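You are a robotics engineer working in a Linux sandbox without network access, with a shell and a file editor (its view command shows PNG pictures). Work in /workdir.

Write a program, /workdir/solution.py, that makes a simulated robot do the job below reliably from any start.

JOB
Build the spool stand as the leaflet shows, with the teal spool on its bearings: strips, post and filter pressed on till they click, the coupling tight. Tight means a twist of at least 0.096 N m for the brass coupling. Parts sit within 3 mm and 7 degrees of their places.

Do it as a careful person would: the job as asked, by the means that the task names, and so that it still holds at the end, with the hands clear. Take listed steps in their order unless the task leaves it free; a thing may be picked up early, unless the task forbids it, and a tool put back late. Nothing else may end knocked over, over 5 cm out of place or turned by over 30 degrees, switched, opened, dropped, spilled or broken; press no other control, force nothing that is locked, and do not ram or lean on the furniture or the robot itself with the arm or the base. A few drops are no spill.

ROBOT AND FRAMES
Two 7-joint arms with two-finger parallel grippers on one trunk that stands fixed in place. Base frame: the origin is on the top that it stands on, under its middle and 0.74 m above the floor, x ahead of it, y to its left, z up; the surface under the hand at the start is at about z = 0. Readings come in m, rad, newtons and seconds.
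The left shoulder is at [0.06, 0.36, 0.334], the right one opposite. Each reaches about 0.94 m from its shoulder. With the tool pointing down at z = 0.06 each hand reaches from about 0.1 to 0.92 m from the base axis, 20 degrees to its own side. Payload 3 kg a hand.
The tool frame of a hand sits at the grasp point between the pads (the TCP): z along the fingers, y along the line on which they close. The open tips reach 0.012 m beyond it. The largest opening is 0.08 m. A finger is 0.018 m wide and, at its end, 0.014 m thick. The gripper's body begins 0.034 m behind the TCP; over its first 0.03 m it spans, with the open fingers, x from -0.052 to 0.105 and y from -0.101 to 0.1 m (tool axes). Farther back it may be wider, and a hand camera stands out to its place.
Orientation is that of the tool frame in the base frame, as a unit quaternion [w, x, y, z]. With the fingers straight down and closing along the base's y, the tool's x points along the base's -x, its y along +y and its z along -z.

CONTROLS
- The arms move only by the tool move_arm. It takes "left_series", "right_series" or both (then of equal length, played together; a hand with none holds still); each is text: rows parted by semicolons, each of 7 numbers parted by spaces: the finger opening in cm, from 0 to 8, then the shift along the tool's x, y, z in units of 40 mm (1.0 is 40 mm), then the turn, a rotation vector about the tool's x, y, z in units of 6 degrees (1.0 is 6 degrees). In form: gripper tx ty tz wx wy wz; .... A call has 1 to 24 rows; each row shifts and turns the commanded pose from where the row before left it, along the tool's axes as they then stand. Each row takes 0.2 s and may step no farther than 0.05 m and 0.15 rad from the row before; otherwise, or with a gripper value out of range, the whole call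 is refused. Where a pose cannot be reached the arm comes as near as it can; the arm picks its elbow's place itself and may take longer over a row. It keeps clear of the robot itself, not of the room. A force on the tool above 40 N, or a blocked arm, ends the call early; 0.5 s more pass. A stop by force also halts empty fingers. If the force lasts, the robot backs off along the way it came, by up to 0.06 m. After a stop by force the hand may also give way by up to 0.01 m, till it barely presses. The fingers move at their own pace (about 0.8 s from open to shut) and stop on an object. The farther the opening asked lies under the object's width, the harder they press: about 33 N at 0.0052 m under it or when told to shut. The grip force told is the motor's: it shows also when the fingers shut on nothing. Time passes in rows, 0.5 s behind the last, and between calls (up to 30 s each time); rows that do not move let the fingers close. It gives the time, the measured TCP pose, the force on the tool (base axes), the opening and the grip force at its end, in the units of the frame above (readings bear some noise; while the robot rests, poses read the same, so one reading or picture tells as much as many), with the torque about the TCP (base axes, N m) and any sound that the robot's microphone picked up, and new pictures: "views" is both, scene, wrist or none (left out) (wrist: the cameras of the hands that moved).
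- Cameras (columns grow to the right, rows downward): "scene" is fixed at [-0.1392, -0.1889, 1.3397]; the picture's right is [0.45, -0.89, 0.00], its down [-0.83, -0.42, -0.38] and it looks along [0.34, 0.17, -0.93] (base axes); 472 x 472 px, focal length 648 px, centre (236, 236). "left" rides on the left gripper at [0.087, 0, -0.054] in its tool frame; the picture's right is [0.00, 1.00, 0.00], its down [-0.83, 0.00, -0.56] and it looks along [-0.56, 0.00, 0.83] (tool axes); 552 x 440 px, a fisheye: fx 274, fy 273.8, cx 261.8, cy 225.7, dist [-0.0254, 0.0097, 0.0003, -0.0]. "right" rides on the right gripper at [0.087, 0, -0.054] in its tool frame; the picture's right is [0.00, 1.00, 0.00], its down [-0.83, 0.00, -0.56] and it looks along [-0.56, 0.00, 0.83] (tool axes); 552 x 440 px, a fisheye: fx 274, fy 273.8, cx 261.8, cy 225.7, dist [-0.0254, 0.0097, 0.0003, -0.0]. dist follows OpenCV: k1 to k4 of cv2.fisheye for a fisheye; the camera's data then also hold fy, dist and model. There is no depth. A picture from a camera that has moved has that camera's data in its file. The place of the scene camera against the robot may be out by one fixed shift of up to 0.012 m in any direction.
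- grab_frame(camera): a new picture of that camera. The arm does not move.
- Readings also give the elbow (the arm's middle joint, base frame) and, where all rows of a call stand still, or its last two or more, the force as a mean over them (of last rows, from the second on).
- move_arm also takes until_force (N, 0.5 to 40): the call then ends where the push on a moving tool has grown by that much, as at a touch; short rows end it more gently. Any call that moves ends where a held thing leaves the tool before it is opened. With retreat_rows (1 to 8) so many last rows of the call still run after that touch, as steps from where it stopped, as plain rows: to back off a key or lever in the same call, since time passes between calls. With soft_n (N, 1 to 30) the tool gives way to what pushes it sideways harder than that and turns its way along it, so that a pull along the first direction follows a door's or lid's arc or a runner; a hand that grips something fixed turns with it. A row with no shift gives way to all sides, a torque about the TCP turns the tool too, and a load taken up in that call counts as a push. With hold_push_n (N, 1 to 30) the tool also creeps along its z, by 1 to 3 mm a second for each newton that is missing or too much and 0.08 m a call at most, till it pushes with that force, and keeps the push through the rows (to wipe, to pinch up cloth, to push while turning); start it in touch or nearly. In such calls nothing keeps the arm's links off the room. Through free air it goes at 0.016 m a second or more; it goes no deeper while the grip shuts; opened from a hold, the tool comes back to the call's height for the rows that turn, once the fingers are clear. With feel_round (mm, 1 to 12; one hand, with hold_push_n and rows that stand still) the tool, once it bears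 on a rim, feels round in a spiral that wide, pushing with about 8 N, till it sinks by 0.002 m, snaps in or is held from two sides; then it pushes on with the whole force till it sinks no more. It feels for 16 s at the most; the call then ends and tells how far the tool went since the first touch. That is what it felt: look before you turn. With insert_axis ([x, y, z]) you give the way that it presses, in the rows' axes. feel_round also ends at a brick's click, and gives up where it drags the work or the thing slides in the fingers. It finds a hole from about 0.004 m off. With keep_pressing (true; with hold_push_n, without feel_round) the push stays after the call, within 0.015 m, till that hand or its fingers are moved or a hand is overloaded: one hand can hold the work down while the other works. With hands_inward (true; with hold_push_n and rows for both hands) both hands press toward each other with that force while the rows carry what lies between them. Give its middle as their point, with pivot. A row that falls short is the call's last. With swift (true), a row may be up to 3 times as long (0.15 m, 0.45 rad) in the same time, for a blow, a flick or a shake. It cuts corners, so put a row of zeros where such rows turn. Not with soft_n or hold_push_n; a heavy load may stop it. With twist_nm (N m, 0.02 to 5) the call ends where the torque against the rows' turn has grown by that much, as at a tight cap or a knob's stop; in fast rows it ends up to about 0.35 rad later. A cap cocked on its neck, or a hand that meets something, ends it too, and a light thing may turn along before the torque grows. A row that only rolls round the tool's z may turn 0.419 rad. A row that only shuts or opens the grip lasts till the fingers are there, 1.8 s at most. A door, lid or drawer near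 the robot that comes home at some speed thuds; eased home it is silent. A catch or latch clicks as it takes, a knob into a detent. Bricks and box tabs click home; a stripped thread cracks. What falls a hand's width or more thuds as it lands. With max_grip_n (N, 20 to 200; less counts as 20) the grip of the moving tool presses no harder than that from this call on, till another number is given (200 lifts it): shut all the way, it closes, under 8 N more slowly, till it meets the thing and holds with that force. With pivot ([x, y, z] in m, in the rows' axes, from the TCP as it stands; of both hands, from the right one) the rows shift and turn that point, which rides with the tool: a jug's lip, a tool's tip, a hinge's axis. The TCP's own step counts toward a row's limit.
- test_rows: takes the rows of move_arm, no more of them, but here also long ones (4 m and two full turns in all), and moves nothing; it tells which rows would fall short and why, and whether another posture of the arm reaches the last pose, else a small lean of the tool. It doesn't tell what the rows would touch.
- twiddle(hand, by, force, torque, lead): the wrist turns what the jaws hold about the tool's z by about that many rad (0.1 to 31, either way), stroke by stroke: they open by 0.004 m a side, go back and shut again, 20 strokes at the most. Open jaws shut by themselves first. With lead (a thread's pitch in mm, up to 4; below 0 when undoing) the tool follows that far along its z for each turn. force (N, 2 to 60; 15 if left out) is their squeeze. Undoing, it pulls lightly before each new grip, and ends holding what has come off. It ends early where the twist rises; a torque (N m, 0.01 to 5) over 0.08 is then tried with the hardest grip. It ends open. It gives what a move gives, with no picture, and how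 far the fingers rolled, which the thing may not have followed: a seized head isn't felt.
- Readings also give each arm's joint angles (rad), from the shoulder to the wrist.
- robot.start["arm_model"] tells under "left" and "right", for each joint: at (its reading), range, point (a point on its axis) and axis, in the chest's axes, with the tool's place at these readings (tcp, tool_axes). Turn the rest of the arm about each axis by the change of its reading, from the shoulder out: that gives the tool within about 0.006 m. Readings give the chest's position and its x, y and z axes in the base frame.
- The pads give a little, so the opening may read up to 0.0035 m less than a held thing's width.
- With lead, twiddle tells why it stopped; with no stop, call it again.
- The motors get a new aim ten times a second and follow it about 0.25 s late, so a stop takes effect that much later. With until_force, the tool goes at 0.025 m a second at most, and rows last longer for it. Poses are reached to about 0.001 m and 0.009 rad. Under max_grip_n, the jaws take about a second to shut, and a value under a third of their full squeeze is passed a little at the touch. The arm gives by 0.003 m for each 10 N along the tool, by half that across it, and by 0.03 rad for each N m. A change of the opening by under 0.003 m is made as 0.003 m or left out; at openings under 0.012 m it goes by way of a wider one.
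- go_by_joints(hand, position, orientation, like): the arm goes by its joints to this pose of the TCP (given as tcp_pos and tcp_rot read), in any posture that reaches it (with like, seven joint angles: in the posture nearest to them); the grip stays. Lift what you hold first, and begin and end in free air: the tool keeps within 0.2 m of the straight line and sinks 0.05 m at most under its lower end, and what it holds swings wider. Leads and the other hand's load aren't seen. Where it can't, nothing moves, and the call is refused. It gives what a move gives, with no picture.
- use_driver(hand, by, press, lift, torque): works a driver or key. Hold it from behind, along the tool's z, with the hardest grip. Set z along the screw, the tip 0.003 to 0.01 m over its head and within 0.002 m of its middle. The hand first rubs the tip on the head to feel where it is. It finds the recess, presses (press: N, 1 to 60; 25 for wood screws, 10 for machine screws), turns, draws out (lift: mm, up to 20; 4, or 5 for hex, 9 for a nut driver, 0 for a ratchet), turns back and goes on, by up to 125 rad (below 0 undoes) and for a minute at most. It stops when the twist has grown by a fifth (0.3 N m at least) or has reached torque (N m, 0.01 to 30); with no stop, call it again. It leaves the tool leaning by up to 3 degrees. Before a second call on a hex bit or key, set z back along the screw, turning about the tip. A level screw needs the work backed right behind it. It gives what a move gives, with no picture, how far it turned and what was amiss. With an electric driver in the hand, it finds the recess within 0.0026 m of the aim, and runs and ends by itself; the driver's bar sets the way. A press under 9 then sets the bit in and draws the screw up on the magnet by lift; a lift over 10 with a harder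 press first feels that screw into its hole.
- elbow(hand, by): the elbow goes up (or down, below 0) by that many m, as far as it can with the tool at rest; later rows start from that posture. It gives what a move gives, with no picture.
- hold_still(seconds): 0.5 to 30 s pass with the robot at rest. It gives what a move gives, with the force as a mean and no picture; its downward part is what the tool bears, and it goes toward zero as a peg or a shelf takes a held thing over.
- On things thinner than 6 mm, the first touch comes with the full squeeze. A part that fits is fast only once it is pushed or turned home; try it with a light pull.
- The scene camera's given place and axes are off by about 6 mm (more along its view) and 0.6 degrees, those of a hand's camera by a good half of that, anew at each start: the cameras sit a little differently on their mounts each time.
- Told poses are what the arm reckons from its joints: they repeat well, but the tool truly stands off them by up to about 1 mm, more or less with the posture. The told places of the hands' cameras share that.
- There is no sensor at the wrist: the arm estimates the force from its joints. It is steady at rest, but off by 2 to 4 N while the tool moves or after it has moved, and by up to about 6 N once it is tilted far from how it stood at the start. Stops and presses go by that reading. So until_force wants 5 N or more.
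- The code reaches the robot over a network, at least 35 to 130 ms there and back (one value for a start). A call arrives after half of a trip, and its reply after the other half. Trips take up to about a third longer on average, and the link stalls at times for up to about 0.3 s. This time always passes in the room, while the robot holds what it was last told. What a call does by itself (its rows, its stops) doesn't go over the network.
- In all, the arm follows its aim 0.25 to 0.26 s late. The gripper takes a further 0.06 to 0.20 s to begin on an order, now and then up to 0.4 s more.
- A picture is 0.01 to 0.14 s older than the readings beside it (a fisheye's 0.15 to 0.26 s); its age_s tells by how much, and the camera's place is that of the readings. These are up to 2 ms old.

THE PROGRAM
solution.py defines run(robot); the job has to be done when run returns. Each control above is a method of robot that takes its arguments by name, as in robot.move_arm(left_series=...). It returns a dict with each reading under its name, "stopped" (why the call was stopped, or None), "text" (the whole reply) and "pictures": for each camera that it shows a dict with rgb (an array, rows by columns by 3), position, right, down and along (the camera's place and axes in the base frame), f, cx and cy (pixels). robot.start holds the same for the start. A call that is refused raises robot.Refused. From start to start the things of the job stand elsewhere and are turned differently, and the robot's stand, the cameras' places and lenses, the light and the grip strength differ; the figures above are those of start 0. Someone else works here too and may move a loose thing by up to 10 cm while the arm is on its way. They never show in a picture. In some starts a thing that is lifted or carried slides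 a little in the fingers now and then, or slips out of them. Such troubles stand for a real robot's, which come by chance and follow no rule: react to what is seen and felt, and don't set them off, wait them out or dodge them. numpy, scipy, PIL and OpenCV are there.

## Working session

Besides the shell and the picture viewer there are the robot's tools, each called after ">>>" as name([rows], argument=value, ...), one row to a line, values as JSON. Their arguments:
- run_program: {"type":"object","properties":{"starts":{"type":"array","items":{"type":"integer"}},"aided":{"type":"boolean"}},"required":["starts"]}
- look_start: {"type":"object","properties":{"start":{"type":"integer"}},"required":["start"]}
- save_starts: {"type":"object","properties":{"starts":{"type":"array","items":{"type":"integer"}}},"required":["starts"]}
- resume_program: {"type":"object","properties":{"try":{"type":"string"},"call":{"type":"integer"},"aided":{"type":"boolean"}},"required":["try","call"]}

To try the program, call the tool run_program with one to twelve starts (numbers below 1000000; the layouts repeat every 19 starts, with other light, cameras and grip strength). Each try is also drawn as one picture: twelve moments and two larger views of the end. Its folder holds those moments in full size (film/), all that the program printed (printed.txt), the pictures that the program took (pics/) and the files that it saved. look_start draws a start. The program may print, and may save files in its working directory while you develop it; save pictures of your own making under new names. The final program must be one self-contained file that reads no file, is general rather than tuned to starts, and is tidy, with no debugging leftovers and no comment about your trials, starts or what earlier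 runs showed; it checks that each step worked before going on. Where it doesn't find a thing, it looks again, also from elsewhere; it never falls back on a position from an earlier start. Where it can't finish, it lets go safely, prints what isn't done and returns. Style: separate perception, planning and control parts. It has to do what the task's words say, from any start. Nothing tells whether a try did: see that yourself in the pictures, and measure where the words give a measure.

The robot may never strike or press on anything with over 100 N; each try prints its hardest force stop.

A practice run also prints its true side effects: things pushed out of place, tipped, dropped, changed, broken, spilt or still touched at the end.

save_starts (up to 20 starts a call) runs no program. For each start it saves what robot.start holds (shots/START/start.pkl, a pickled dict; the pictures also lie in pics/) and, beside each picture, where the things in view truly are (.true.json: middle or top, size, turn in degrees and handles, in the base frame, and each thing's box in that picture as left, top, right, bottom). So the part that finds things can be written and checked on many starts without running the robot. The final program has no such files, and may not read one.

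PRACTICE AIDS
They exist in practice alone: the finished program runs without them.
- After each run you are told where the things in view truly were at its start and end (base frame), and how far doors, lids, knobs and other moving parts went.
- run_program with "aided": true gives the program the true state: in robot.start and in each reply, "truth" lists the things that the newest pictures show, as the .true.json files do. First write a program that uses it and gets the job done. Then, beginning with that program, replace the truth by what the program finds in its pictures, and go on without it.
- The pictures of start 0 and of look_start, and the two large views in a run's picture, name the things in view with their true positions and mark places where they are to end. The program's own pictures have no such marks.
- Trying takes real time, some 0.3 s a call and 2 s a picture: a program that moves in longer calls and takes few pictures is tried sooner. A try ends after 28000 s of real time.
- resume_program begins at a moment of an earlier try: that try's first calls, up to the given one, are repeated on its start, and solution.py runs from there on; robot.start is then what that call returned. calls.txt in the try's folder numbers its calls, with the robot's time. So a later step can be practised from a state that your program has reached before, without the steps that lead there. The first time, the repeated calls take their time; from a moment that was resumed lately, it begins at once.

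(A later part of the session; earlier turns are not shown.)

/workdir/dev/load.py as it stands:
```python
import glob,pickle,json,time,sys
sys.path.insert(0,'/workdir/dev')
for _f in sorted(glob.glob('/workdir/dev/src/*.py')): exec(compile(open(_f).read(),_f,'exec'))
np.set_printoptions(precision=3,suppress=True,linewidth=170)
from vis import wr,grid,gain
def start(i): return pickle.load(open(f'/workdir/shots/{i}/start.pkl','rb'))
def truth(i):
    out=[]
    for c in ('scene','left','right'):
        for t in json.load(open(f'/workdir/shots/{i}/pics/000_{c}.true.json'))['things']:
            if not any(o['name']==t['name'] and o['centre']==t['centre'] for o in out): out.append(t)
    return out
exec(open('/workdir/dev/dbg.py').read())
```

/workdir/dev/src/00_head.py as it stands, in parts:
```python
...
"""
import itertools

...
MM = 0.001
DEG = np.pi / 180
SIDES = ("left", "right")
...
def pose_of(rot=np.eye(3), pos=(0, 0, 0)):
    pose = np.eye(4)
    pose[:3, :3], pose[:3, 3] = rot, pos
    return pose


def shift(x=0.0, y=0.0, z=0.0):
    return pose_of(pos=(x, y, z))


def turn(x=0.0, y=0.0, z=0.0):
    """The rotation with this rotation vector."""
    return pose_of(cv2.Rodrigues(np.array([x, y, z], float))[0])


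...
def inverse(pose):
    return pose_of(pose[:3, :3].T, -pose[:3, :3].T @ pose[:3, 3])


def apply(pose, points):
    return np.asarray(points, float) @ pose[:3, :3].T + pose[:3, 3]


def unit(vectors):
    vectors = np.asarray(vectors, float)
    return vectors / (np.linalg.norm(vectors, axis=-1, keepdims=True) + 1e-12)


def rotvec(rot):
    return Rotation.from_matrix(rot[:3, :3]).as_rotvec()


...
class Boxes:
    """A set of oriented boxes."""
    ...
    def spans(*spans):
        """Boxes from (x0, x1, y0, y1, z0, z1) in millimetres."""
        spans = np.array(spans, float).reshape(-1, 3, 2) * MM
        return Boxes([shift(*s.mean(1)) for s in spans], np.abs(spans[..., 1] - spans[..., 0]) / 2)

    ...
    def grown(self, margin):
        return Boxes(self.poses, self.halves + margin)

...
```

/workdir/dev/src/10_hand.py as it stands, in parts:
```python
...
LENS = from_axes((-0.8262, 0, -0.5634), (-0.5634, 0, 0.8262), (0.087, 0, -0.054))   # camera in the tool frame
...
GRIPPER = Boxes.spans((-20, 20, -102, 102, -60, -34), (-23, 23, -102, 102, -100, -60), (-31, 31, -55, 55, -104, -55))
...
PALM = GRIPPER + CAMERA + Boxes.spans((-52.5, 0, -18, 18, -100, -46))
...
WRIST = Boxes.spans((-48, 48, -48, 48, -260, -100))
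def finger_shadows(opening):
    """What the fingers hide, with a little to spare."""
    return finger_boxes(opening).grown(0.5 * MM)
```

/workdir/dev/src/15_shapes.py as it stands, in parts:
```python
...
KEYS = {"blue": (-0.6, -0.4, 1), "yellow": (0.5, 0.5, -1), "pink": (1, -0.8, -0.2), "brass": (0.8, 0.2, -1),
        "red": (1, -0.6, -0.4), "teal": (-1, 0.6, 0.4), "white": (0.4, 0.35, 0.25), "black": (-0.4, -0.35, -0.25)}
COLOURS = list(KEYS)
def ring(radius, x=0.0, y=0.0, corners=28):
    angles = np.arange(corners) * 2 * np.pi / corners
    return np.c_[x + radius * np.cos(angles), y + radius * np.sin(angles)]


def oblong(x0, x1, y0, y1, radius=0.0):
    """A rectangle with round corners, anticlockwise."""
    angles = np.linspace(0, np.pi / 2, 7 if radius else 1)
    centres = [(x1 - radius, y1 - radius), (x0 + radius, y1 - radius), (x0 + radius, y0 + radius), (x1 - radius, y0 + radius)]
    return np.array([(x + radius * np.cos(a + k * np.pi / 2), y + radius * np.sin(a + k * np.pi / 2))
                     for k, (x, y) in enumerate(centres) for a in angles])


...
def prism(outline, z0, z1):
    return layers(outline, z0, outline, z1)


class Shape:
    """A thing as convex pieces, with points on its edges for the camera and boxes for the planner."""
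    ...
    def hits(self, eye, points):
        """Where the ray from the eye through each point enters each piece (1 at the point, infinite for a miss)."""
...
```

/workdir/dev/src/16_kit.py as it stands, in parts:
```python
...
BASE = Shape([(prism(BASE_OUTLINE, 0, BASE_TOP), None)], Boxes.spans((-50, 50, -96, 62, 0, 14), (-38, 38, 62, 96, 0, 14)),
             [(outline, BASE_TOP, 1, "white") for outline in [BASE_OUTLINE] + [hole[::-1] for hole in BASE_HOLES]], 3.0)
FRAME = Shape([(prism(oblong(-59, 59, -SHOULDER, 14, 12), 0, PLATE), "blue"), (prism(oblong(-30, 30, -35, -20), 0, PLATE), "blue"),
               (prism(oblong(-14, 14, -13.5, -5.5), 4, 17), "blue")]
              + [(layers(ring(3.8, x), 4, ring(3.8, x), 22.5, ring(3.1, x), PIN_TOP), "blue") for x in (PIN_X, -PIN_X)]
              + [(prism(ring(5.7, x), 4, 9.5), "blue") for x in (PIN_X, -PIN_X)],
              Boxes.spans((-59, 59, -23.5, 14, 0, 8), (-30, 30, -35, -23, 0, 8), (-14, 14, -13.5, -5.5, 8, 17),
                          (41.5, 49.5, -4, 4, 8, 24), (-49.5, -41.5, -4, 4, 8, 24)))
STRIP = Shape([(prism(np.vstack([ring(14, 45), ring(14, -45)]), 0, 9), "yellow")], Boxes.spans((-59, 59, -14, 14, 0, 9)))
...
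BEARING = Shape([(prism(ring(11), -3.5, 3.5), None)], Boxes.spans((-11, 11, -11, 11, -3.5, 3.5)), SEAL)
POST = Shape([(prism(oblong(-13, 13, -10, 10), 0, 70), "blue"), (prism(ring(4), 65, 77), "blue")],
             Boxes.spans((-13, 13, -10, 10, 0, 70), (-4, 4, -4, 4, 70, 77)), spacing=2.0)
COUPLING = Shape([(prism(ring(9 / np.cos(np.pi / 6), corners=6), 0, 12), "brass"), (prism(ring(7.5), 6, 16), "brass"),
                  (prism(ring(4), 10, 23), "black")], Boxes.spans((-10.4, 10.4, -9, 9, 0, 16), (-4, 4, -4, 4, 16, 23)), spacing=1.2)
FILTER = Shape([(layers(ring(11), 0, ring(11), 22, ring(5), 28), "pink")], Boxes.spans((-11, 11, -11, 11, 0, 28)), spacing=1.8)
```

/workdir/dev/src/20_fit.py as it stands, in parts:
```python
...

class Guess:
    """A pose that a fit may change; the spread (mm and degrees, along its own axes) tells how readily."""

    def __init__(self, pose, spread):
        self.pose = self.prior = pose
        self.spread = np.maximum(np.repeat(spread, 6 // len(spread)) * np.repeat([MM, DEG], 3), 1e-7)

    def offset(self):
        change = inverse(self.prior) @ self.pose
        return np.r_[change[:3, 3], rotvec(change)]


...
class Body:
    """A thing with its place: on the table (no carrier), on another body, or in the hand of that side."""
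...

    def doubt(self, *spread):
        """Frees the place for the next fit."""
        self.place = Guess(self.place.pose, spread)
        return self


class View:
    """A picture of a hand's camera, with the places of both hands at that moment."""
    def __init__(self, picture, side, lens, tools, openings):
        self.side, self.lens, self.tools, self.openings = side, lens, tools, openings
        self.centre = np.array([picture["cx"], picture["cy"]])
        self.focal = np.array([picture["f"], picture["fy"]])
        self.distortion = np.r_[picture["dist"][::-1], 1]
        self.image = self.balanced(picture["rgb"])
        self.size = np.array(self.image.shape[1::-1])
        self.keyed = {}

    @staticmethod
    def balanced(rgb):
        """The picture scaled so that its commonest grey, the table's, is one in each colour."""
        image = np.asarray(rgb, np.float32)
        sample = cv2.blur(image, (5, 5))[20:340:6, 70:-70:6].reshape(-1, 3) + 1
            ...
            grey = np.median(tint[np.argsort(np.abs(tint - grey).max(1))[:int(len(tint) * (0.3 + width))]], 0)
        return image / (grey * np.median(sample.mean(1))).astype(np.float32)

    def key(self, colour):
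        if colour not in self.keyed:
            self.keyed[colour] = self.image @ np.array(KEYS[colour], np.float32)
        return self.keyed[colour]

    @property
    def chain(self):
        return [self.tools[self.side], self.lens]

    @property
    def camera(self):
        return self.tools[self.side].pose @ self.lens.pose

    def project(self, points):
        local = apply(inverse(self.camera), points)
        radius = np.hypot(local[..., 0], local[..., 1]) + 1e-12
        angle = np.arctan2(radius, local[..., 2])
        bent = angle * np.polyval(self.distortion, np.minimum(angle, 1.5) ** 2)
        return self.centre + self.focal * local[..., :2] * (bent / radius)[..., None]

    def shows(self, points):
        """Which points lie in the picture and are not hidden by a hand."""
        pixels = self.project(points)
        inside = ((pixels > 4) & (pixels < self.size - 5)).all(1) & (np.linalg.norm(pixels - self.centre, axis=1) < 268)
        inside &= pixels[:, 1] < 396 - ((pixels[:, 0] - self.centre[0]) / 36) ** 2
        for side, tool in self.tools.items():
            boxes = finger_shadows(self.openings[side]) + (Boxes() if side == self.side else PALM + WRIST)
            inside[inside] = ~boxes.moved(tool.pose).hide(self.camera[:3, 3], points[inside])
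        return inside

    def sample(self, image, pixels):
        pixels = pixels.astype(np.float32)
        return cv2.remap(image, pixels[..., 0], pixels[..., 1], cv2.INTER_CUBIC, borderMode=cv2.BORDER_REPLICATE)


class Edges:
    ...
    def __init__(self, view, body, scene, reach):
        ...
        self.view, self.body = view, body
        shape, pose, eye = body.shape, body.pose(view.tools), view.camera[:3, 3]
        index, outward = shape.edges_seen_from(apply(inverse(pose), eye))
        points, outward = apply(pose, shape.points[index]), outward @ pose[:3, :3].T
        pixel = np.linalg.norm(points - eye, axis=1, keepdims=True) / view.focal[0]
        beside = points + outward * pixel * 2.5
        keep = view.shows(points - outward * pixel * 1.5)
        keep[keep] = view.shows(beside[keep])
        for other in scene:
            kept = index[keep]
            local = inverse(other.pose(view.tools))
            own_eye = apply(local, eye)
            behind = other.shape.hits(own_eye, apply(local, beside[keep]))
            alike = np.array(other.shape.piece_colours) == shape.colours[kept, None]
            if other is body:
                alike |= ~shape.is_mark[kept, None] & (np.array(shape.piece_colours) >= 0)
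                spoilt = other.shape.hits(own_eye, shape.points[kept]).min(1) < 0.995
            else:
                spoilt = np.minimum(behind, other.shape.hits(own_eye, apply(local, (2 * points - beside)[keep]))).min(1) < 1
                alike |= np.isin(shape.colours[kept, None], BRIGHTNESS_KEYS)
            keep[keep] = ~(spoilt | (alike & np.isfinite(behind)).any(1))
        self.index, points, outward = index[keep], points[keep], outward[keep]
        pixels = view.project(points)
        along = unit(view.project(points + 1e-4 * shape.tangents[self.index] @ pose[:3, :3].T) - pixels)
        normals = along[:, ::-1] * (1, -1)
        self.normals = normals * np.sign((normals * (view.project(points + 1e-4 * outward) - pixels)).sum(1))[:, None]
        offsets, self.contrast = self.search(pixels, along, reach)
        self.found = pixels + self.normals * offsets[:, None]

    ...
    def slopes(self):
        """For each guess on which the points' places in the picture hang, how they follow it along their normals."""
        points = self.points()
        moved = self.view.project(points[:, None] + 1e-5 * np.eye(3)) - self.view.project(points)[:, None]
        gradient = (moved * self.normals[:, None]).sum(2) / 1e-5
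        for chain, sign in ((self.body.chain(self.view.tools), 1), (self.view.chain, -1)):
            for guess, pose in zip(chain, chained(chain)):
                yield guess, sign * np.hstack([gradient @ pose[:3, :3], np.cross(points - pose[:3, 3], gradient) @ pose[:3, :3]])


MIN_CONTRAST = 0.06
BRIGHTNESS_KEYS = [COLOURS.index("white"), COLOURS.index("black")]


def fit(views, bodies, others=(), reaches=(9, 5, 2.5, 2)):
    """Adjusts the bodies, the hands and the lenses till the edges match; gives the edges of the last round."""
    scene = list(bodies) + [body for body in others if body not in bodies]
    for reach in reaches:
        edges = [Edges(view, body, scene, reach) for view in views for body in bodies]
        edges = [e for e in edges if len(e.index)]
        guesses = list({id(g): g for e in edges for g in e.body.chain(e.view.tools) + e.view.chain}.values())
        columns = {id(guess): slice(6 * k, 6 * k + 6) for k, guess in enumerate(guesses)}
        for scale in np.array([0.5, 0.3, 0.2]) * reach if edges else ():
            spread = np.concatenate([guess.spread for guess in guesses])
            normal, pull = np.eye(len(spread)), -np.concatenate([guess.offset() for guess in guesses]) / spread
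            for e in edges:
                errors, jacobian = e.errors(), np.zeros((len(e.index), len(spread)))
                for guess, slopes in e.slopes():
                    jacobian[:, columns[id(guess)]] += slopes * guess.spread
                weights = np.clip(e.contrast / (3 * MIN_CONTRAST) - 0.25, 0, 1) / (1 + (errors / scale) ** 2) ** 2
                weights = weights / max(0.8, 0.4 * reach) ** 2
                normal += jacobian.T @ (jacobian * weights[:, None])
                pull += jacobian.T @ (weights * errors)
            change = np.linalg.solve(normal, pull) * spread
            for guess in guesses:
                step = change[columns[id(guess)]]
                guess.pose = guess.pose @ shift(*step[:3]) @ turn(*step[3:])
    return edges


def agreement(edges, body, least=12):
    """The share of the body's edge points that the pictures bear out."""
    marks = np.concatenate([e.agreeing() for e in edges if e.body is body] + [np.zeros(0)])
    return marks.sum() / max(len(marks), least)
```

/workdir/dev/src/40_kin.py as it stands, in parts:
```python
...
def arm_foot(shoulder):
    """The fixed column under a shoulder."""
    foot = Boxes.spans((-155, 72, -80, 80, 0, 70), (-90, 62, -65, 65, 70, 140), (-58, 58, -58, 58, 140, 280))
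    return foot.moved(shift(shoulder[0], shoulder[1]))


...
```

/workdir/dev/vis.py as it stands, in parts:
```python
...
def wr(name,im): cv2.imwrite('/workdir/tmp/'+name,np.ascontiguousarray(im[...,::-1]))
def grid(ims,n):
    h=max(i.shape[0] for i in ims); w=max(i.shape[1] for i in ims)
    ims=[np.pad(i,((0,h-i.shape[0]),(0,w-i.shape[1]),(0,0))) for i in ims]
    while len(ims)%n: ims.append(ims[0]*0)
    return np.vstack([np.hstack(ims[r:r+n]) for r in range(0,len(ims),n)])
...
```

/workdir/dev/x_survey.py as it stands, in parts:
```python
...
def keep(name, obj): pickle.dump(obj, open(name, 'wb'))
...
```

```bash
cd /workdir && mkdir -p data && for i in $(seq 0 18); do cp runs/00[89]_start$i/survey.pkl data/survey$i.pkl; done; cat >> dev/dbg.py <<'E'
def mkviews(S, lens=None, spread=(0.4,0.08)):
    lens=lens or {s:Guess(LENS,(5,0.6)) for s in SIDES}
    return [View(s['pic'],s['side'],lens[s['side']],{k:Guess(T,spread) for k,T in s['tools'].items()},s['openings']) for s in S],lens
def show(v): return np.clip(v.image*110,0,255).astype(np.uint8)
E
python3 - <<'E'
exec(open('dev/load.py').read())
ims=[]
for i in (1,2,17):
    V,_=mkviews(pickle.load(open(f'data/survey{i}.pkl','rb')))
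    ims+=[show(v) for v in (V[3],V[4],V[2])]
wr('a.png',grid(ims,3))
E
```

```text
(no output)
```

View /workdir/tmp/a.png

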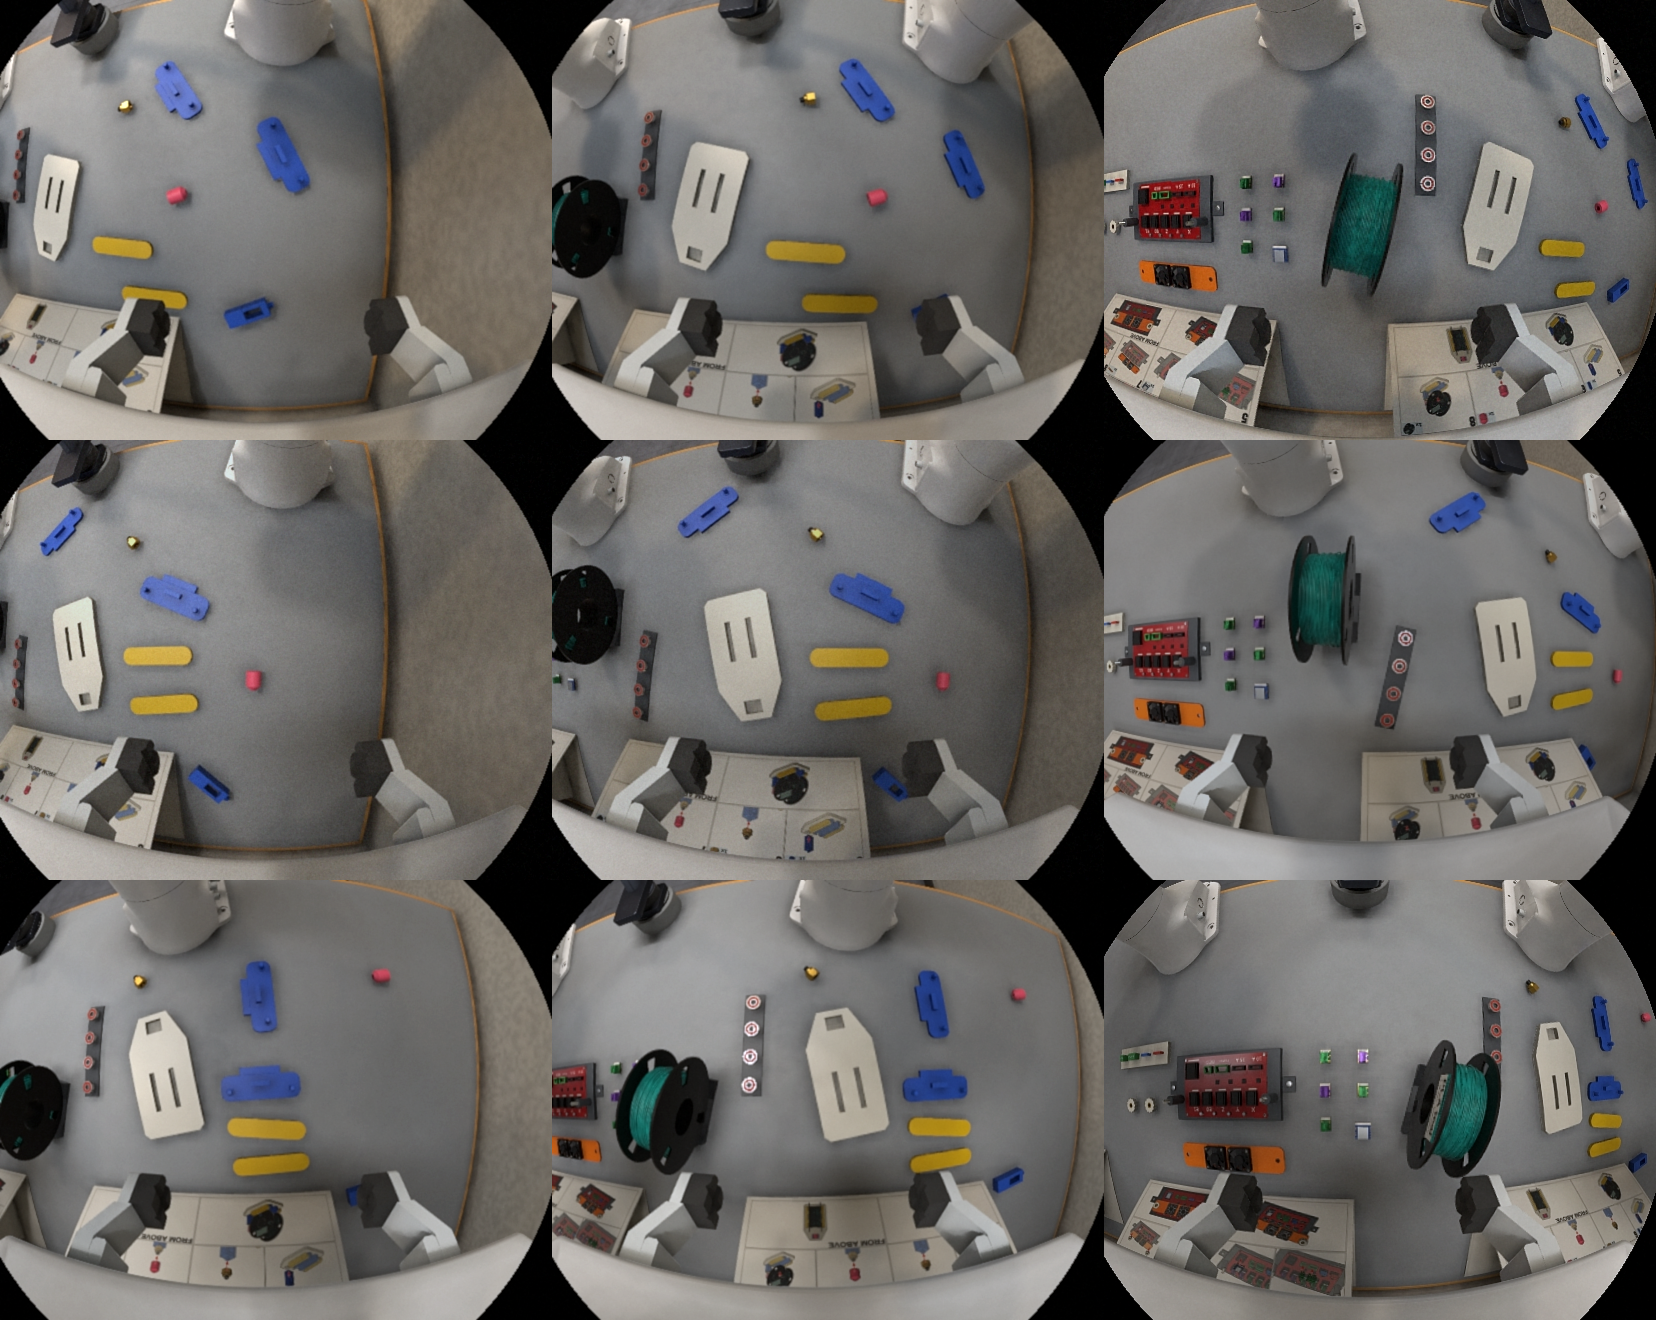

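```bash
cd /workdir && python3 - <<'E'
import json,re,glob
T={}
exec(open('dev/load.py').read())
import collections
acc=collections.defaultdict(list)
for i in range(19):
    V,_=mkviews(pickle.load(open(f'data/survey{i}.pkl','rb')))
    for t in truth(i):
        n=t['name']
        if not any(k in n for k in ('side frame','strip','coupling','filter','filament','stand base','bearing')): continue
        c=np.array(t['centre'],float)
        if 'filament' in n: c[2]+=0.05
        if 'base' in n: c[2]=0.014
        for v in V[2:]:
            if not v.shows(c[None])[0] or np.linalg.norm(c[:2]-v.camera[:2,3])>0.25: continue
            u=v.project(c); x,y=np.round(u).astype(int)
            patch=v.image[max(y-7,0):y+8,max(x-7,0):x+8].reshape(-1,3)
            k={'frame':'blue','strip':'yellow','coupling':'brass','filter':'pink','spool':'teal','base':'white','bearing':'red','holder':'black'}[n.split()[-1]]
            s=patch@np.array(KEYS[k]); p=patch[np.argsort(s)[-20:]].mean(0)
            ch=p-p.mean(); hue=np.degrees(np.arctan2(np.sqrt(3)*(p[1]-p[2]),2*p[0]-p[1]-p[2]))
            acc[k].append((hue,(p.max()-p.min())/(p.max()+0.15),p.mean(),p@np.array(KEYS[k])))
for k,a in acc.items():
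    a=np.array(a); print(k,len(a),*[np.round(np.percentile(a[:,j],[0,10,50,90,100]),2) for j in range(4)])
E
```

```text
white 45 [37.04 38.72 40.58 44.54 47.79] [0.06 0.08 0.1  0.12 0.16] [1.38 1.46 1.67 1.92 2.02] [1.4  1.48 1.69 1.93 2.03]
blue 77 [-136.81 -135.8  -134.   -131.95 -130.45] [0.45 0.5  0.6  0.66 0.69] [0.49 0.67 0.89 1.2  1.36] [0.6  0.74 0.85 0.95 1.04]
red 160 [-9.2   0.27  4.01  6.89 34.68] [0.05 0.24 0.36 0.46 0.54] [0.55 0.65 0.8  1.11 1.35] [0.02 0.32 0.41 0.52 0.64]
teal 34 [172.82 173.87 174.65 176.03 176.31] [0.54 0.57 0.65 0.7  0.72] [0.45 0.51 0.59 0.7  0.76] [0.46 0.53 0.61 0.69 0.77]
yellow 96 [44.64 45.17 45.89 46.82 47.31] [0.6  0.68 0.75 0.8  0.83] [0.71 0.78 1.02 1.34 1.56] [0.86 0.95 1.1  1.29 1.41]
brass 33 [38.17 38.4  39.38 41.64 57.84] [0.38 0.53 0.59 0.63 0.65] [0.44 0.49 0.88 1.44 1.99] [0.47 0.52 0.77 1.02 1.27]
pink 31 [-9.92 -9.26 -8.72 -7.74 -7.34] [0.53 0.54 0.56 0.58 0.59] [0.82 1.03 1.18 1.43 1.48] [0.84 1.04 1.11 1.21 1.32]
black 12 [-149.43 -138.94 -123.81   -5.      1.03] [0.01 0.02 0.03 0.06 0.23] [0.38 0.38 0.47 0.58 0.63] [-0.63 -0.59 -0.47 -0.38 -0.38]
```

```bash
cd /workdir && python3 - <<'E'
p='dev/src/20_fit.py'
s=open(p).read()
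s=s.replace('''the spread (mm and degrees, along its own axes) tells how readily."""''','''the spread (mm and degrees, in its carrier's axes) tells how readily."""''')
s=s.replace('''        change = inverse(self.prior) @ self.pose
        return np.r_[change[:3, 3], rotvec(change)]
''','''        return np.r_[self.pose[:3, 3] - self.prior[:3, 3], rotvec(self.pose @ self.prior.T * ROTATION)]

    def change(self, step):
        self.pose = pose_of(turn(*step[3:])[:3, :3] @ self.pose[:3, :3], self.pose[:3, 3] + step[:3])
'''.replace("rotvec(self.pose @ self.prior.T * ROTATION)","rotvec(self.pose[:3, :3] @ self.prior[:3, :3].T)"))
s=s.replace('''                yield guess, sign * np.hstack([gradient @ pose[:3, :3], np.cross(points - pose[:3, 3], gradient) @ pose[:3, :3]])
''','''                axes = pose[:3, :3] @ guess.pose[:3, :3].T
                yield guess, sign * np.hstack([gradient @ axes, np.cross(points - pose[:3, 3], gradient) @ axes])
''')
s=s.replace('''                step = change[columns[id(guess)]]
                guess.pose = guess.pose @ shift(*step[:3]) @ turn(*step[3:])
''','''                guess.change(change[columns[id(guess)]])
''')
s=s.replace('''        inside &= pixels[:, 1] < 396 - ((pixels[:, 0] - self.centre[0]) / 36) ** 2
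        for side, tool in self.tools.items():
            boxes = finger_shadows(self.openings[side]) + (Boxes() if side == self.side else PALM + WRIST)
''','''        for side, tool in self.tools.items():
            boxes = finger_shadows(self.openings[side]) + (GRIPPER.grown(1.5 * MM) if side == self.side else PALM + WRIST)
''')
s=s.replace('''    def shows(self, points):''','''    def on_level(self, pixels, height):
        """Where the rays through the pixels meet the level plane at that height."""
        flat = (pixels - self.centre) / self.focal
        bent = angle = np.linalg.norm(flat, axis=-1, keepdims=True)
        for _ in range(3):
            angle = bent / np.polyval(self.distortion, angle ** 2)
        rays = np.concatenate([unit(flat) * np.sin(angle), np.cos(angle)], -1) @ self.camera[:3, :3].T
        eye = self.camera[:3, 3]
        return eye + rays * (height - eye[2]) / np.minimum(rays[..., 2:], -1e-3)

    def shows(self, points):''')
s=s.replace('''        self.keyed = {}
''','''        self.keyed = {}
        red, green, blue = cv2.GaussianBlur(self.image, (0, 0), 0.8).transpose(2, 0, 1)
        top, least = np.max([red, green, blue], 0), np.min([red, green, blue], 0)
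        self.hue = np.degrees(np.arctan2(np.sqrt(3) * (green - blue), 2 * red - green - blue))
        self.saturation, self.brightness = (top - least) / (top + 0.15), (red + green + blue) / 3
''')
s=s.replace('''    @property
    def chain(self):''','''    def masks(self, colour):
        """The pixels of that colour, by one or more thresholds."""
        if colour == "white":
            return [(self.brightness > level) & (self.saturation < 0.3) for level in (1.15, 1.35, 1.6)]
        hue, width, saturation = HUES[colour]
        return [(np.abs((self.hue - hue + 180) % 360 - 180) < width) & (self.saturation > saturation)]

    @property
    def chain(self):''')
s=s.replace('''MIN_CONTRAST = 0.06
BRIGHTNESS_KEYS = [COLOURS.index("white"), COLOURS.index("black")]


''','')
s=s.replace('''class Guess:''','''MIN_CONTRAST = 0.06     # the least step of a key that counts as an edge, in units of the table's brightness
BRIGHTNESS_KEYS = [COLOURS.index("white"), COLOURS.index("black")]
# For each colour: its hue, how far the hue may differ, and the least saturation.
HUES = {"blue": (-134, 16, 0.33), "yellow": (46, 10, 0.42), "pink": (-9, 12, 0.35), "brass": (41, 13, 0.33),
        "red": (4, 16, 0.14), "teal": (175, 16, 0.3), "orange": (30, 10, 0.3)}


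class Guess:''')
open(p,'w').write(s)
p='dev/src/16_kit.py'
s=open(p).read()
s+='''SPOOL = Shape([(prism(ring(80, corners=72), z, z + 3), "black") for z in (-28, 25)] + [(prism(ring(62, corners=48), -25, 25), "teal")],
              Boxes([turn(z=k * np.pi / 6) for k in range(6)], [(0.08, 0.0215, 0.028)] * 6), spacing=6.0)

LEAFLET_SLOPE = np.arctan2(265, 186)
LEAFLET = Shape([(prism(oblong(-210, 210, 0, 324), -1, 0), None)], Boxes.spans((-210, 210, 0, 324, -200, 2)),
                [(oblong(-210, 210, 0, 324), 0, 1, "white")], 8.0)


class Kind:
    """A sort of part: its shape, its colour, and the ways in which it can lie on the table (the usual one first)."""

    def __init__(self, name, shape, colour, *attitudes):
        self.name, self.shape, self.colour = name, shape, colour
        self.rests = []
        for attitude in attitudes:
            corners = apply(attitude, shape.corners)
            low, high = corners.min(0), corners.max(0)
            self.rests.append(shift(*-(low + high)[:2] / 2, -low[2]) @ attitude)


UPRIGHT, UPSIDE_DOWN, ON_SIDE = np.eye(4), turn(x=np.pi), turn(y=np.pi / 2) @ turn(z=np.pi / 2)
KINDS = {kind.name: kind for kind in (
    Kind("base", BASE, "white", turn(z=np.pi / 2)),
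    Kind("frame", FRAME, "blue", UPRIGHT),
    Kind("bearing", BEARING, "red", UPRIGHT),
    Kind("strip", STRIP, "yellow", UPRIGHT),
    Kind("post", POST, "blue", ON_SIDE),
    Kind("coupling", COUPLING, "brass", ON_SIDE),
    Kind("filter", FILTER, "pink", ON_SIDE),
    Kind("spool", SPOOL, "teal", turn(x=np.pi / 2)))}
KINDS["bearing"].rests.insert(0, shift(z=0.0145))
KINDS["spool"].rests = [shift(z=0.004) @ KINDS["spool"].rests[0]]


'''
open(p,'w').write(s)
E
cat > dev/src/25_find.py <<'E'
# ======================================================================================
# Perception: finding things
# ======================================================================================

LYING = (6, 6, 0.5, 0.1, 0.1, 8)        # the spread of a thing on the table


def blobs(view, kind, rest):
    """Patches of the kind's colour and size: for each, its points on the level of the part's upper half."""
    corners = apply(rest, kind.shape.corners)
    size = np.ptp(corners, axis=0)
    height = corners[:, 2].min() + 0.7 * size[2]
    for mask in view.masks(kind.colour):
        count, labels, stats, _ = cv2.connectedComponentsWithStats(cv2.morphologyEx(mask.astype(np.uint8), cv2.MORPH_CLOSE, np.ones((3, 3))))
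        for label in np.nonzero(stats[1:, cv2.CC_STAT_AREA] >= 20)[0] + 1:
            x, y, width, depth, area = stats[label]
            pixels = np.argwhere(labels[y:y + depth, x:x + width] == label)[::1 + area // 600, ::-1] + (x, y)
            points = view.on_level(pixels, height)
            if np.linalg.norm(points.mean(0)[:2] - view.camera[:2, 3]) > 1.3 * (view.camera[2, 3] - height):
                continue
            _, sides, _ = cv2.minAreaRect(points[:, :2].astype(np.float32))
            slack = 0.6 * size[2] + 6 * MM
            if all(0.55 * wanted < seen < 1.15 * wanted + slack for seen, wanted in zip(sorted(sides), sorted(size[:2]))):
                yield points


def covered(view, body, points):
    """The share of the points that lie, as the camera sees them, on the body."""
    local = inverse(body.pose(view.tools))
    return np.isfinite(body.shape.hits(apply(local, view.camera[:3, 3]), apply(local, points)).min(1)).mean()


def poses_on_blob(kind, rest, points):
    """First guesses of how a part lies whose patch has these points."""
    centre, sides, angle = cv2.minAreaRect(points[:, :2].astype(np.float32))
    yaw = angle * DEG + (sides[1] > sides[0]) * np.pi / 2
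    size = np.ptp(apply(rest, kind.shape.corners), axis=0)
    turns = 1 if kind.name == "bearing" else 2 if size[0] > 1.8 * size[1] and kind.name != "spool" else 8
    return [shift(*centre) @ turn(z=yaw + k * 2 * np.pi / turns) @ rest for k in range(turns)]


def find(kind, views, others=(), rests=None):
    """The parts of this kind that lie in view, as (score, body), the likeliest first."""
    steady = [view.steadied() for view in views]
    found = []
    for rest in rests or kind.rests[:1]:
        patches = [(view, points) for view in steady for points in blobs(view, kind, rest)]
        tried = []
        for view, points in sorted(patches, key=lambda p: np.linalg.norm(p[1].mean(0) - p[0].camera[:3, 3])):
            if sum(np.linalg.norm(points.mean(0) - middle) < 0.6 * kind.shape.radius for middle in tried) >= 2:
                continue
            tried.append(points.mean(0))
            span = kind.shape.radius / np.linalg.norm(points.mean(0) - view.camera[:3, 3]) * view.focal[0]
            trials = []
            for pose in poses_on_blob(kind, rest, points):
                body = Body(kind.shape, pose, (10, 10, 0.5, 0.1, 0.1, 20))
                edges = fit([view], [body], others, np.clip(span * np.array([0.3, 0.2, 0.1, 0.03]), 2, 16))
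                trials.append((agreement(edges, body) + covered(view, body, points), body))
            score, body = max(trials, key=lambda trial: trial[0])
            if score > 1.3:
                edges = fit([view.steadied(3, 0.4) for view in views], [body], others, (4, 2.5, 2))
                found.append((agreement(edges, body) + covered(view, body, points) / 2 - 0.5, body))
    best = []
    for score, body in sorted(found, key=lambda item: -item[0]):
        if all(np.linalg.norm(body.middle() - other.middle()) > 0.02 + 0.15 * kind.shape.radius for _, other in best):
            best.append((score, body.doubt(*LYING)))
    return best


def find_table_edges(views):
    """The y of the table's left edge and the x of its far edge, from the orange band; None where it is not seen."""
    points = []
    for view in views:
        mask = view.masks("orange")[0].astype(np.uint8)
        thin = mask & ~cv2.dilate(cv2.morphologyEx(mask, cv2.MORPH_OPEN, np.ones((9, 9))), np.ones((5, 5)))
        points.append(view.on_level(np.argwhere(thin)[:, ::-1], 0)[:, :2])
    points = np.vstack(points)
    edges = []
    for axis, least in ((1, 0.42), (0, 0.6)):
        kept = points[(points[:, axis] > least) & (np.abs(points) < 1.3).all(1)]
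        places = np.arange(least, 1.3, 0.004)
        lengths = [len(np.unique((kept[np.abs(kept[:, axis] - place) < 0.008, 1 - axis] / 0.01).round())) for place in places]
        near = kept[np.abs(kept[:, axis] - places[np.argmax(lengths)]) < 0.012, axis]
        edges.append(np.median(near) if max(lengths) >= 12 else None)
    return edges


def find_leaflet(views, far_edge, beside):
    """The leaning leaflet that stands before the far edge, within 0.25 m of that y; as (score, body)."""
    attitude = turn(z=-np.pi / 2) @ turn(x=LEAFLET_SLOPE)
    places = np.array([(x, y, 0) for x in far_edge - np.arange(0.17, 0.28, 0.006) for y in beside + np.arange(-0.25, 0.25, 0.008)])
    low = LEAFLET.points[:, 1] < 0.15
    points = apply(attitude, LEAFLET.points[low]) + places[:, None]
    outward = 0.008 * LEAFLET.others[low] @ attitude[:3, :3].T
    scores = np.zeros(len(places))
    for view in views:
        inner, outer = (view.sample(view.key("white") + 2 * view.key("brass"), view.project(points + s * outward)) for s in (-1, 1))
        scores += (np.clip(inner - outer, -0.2, 0.4) * view.shows(points.reshape(-1, 3)).reshape(inner.shape)).sum(1)
    body = Body(LEAFLET, shift(*places[np.argmax(scores)]) @ attitude, (10, 10, 0.5, 0.1, 0.1, 4))
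    return agreement(fit([view.steadied(2, 0.3) for view in views], [body], (), (10, 6, 4, 2)), body), body


E
python3 - <<'E'
p='/workdir/dev/src/20_fit.py'
s=open(p).read()
s=s.replace('''    def key(self, colour):''','''    def steadied(self, *spread):
        """A copy whose fits leave this view alone; the spread tells how far its own camera may give."""
        twin = copy.copy(self)
        twin.tools = {side: Guess(tool.pose, (0, 0)) for side, tool in self.tools.items()}
        twin.lens = Guess(self.lens.pose, spread or (0, 0))
        return twin

    def key(self, colour):''')
s=s.replace('''    def doubt(self''','''    def middle(self, tools=None):
        return apply(self.pose(tools), self.shape.middle)

    def doubt(self''')
s=s.replace('''        self.index, points, outward = index[keep], points[keep], outward[keep]
''','''        self.index, points, outward = index[keep], points[keep], outward[keep]
        if not keep.any():
            return
''')
s=s.replace('''        for other in scene:
            kept''','''        for other in scene if keep.any() else ():
            kept''')
open(p,'w').write(s)
p='/workdir/dev/src/00_head.py'
s=open(p).read()
s=s.replace("import itertools","import copy\nimport itertools")
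open(p,'w').write(s)
E
cat > dev/t_find.py <<'E'
exec(open('dev/load.py').read())
import re
def fulltruth(i):
    T=truth(i)
    return T
NAMES={'base':'stand base','frame':'side frame','bearing':'ball bearing','strip':'strip','post':'post','coupling':'coupling','filter':'filter','spool':'filament'}
N={'frame':2,'bearing':4,'strip':2}
for i in map(int,sys.argv[1:]):
    V,_=mkviews(pickle.load(open(f'data/survey{i}.pkl','rb'))); T=truth(i); t0=time.time(); out=[]
    for k,kind in KINDS.items():
        F=find(kind,V[2:]); o=[]
        for sc,b in F:
            d=[np.linalg.norm(b.middle()[:2]-t['centre'][:2]) for t in T if NAMES[k] in t['name']]
            o.append(f"{sc:.2f}"+(f"/{min(d)/MM:.0f}" if d and min(d)<0.03 else "?"))
            if k=='base': base=b
        out.append(k[:2]+' '+' '.join(o[:N.get(k,1)+1]))
    e=find_table_edges(V); sc,L=find_leaflet(V[2:],e[1],base.middle()[1])
    lt=[t['centre'][:2] for t in T if t['name']=='leaflet']
    print(i,' | '.join(out),np.round(e,3),f"L{sc:.2f}",np.round((L.pose()[:2,3]-lt[0])/MM) if lt else '',f"{time.time()-t0:.0f}s")
E
python3 dev/t_find.py 0 1 2 3
```

```text
0 ba 1.00/4 0.18? | fr 0.81/5 0.74/1 | be 0.64/1 0.62/2 0.62/2 0.55/2 | st 0.91/2 0.83/3 | po 0.62/6 | co 0.57/4 0.28? | fi 0.71/4 0.25? | sp 0.85/5 [0.524 0.735] L0.89 [-100.    1.] 6s
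1 ba 0.99/2 0.33? | fr 0.80/5 0.78/5 0.26? | be 0.72/2 0.68/1 0.57/3 0.53/3 | st 0.95/1 0.88/4 | po 0.85/6 | co 0.82/5 0.74? | fi 0.89/3 0.42? | sp 0.87/1 [0.535 0.741] L0.83 [-93.  -3.] 7s
2 ba 1.00/2 | fr 0.87/4 0.65/7 0.26? | be 0.76/2 0.76/2 0.65/3 0.60/3 | st 0.95/3 0.90/3 | po 0.70/3 | co 0.77? 0.31? | fi 0.97/3 0.47? | sp 0.91/6 [0.528 0.739] L0.85 [-98.  -1.] 7s
3 ba 1.00/3 0.27? | fr 0.87/4 0.82/3 | be 0.62/5 0.60/4 0.59/4 0.48/4 | st 0.93/3 0.80/3 | po 0.69/6 | co 0.60/2 0.33? | fi 0.79/4 0.65? | sp 0.88/4 [0.528 0.737] L0.87 [ -86. -624.] 7s
```

```bash
cd /workdir && python3 - <<'E'
exec(open('dev/load.py').read())
ims=[]
def seg(im,v,B,col):
    for T,h in zip(B.poses,B.halves):
        c=np.array(list(itertools.product((-1,1),repeat=3)))
        for a in range(8):
            for b in range(a):
                if np.abs(c[a]-c[b]).sum()==2:
                    P=v.project(apply(T,np.linspace(c[a]*h,c[b]*h,12)))*2
                    cv2.polylines(im,[P.astype(np.int32)],False,col,1,cv2.LINE_AA)
POLE=Boxes.spans((-65,30,-48,48,0,60),(-65,55,-35,35,60,110))
for i,k in ((17,2),(17,5),(2,4),(2,2)):
    V,_=mkviews(pickle.load(open(f'data/survey{i}.pkl','rb')))
    v=V[k]; im=cv2.resize(show(v),None,fx=2,fy=2,interpolation=cv2.INTER_CUBIC)
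    seg(im,v,POLE,(0,255,0)); seg(im,v,arm_foot((0.06,0.36))+arm_foot((0.06,-0.36)),(255,0,0))
    ims.append(im[:280])
wr('a.png',np.vstack(ims))
E
```

```text
(no output)
```

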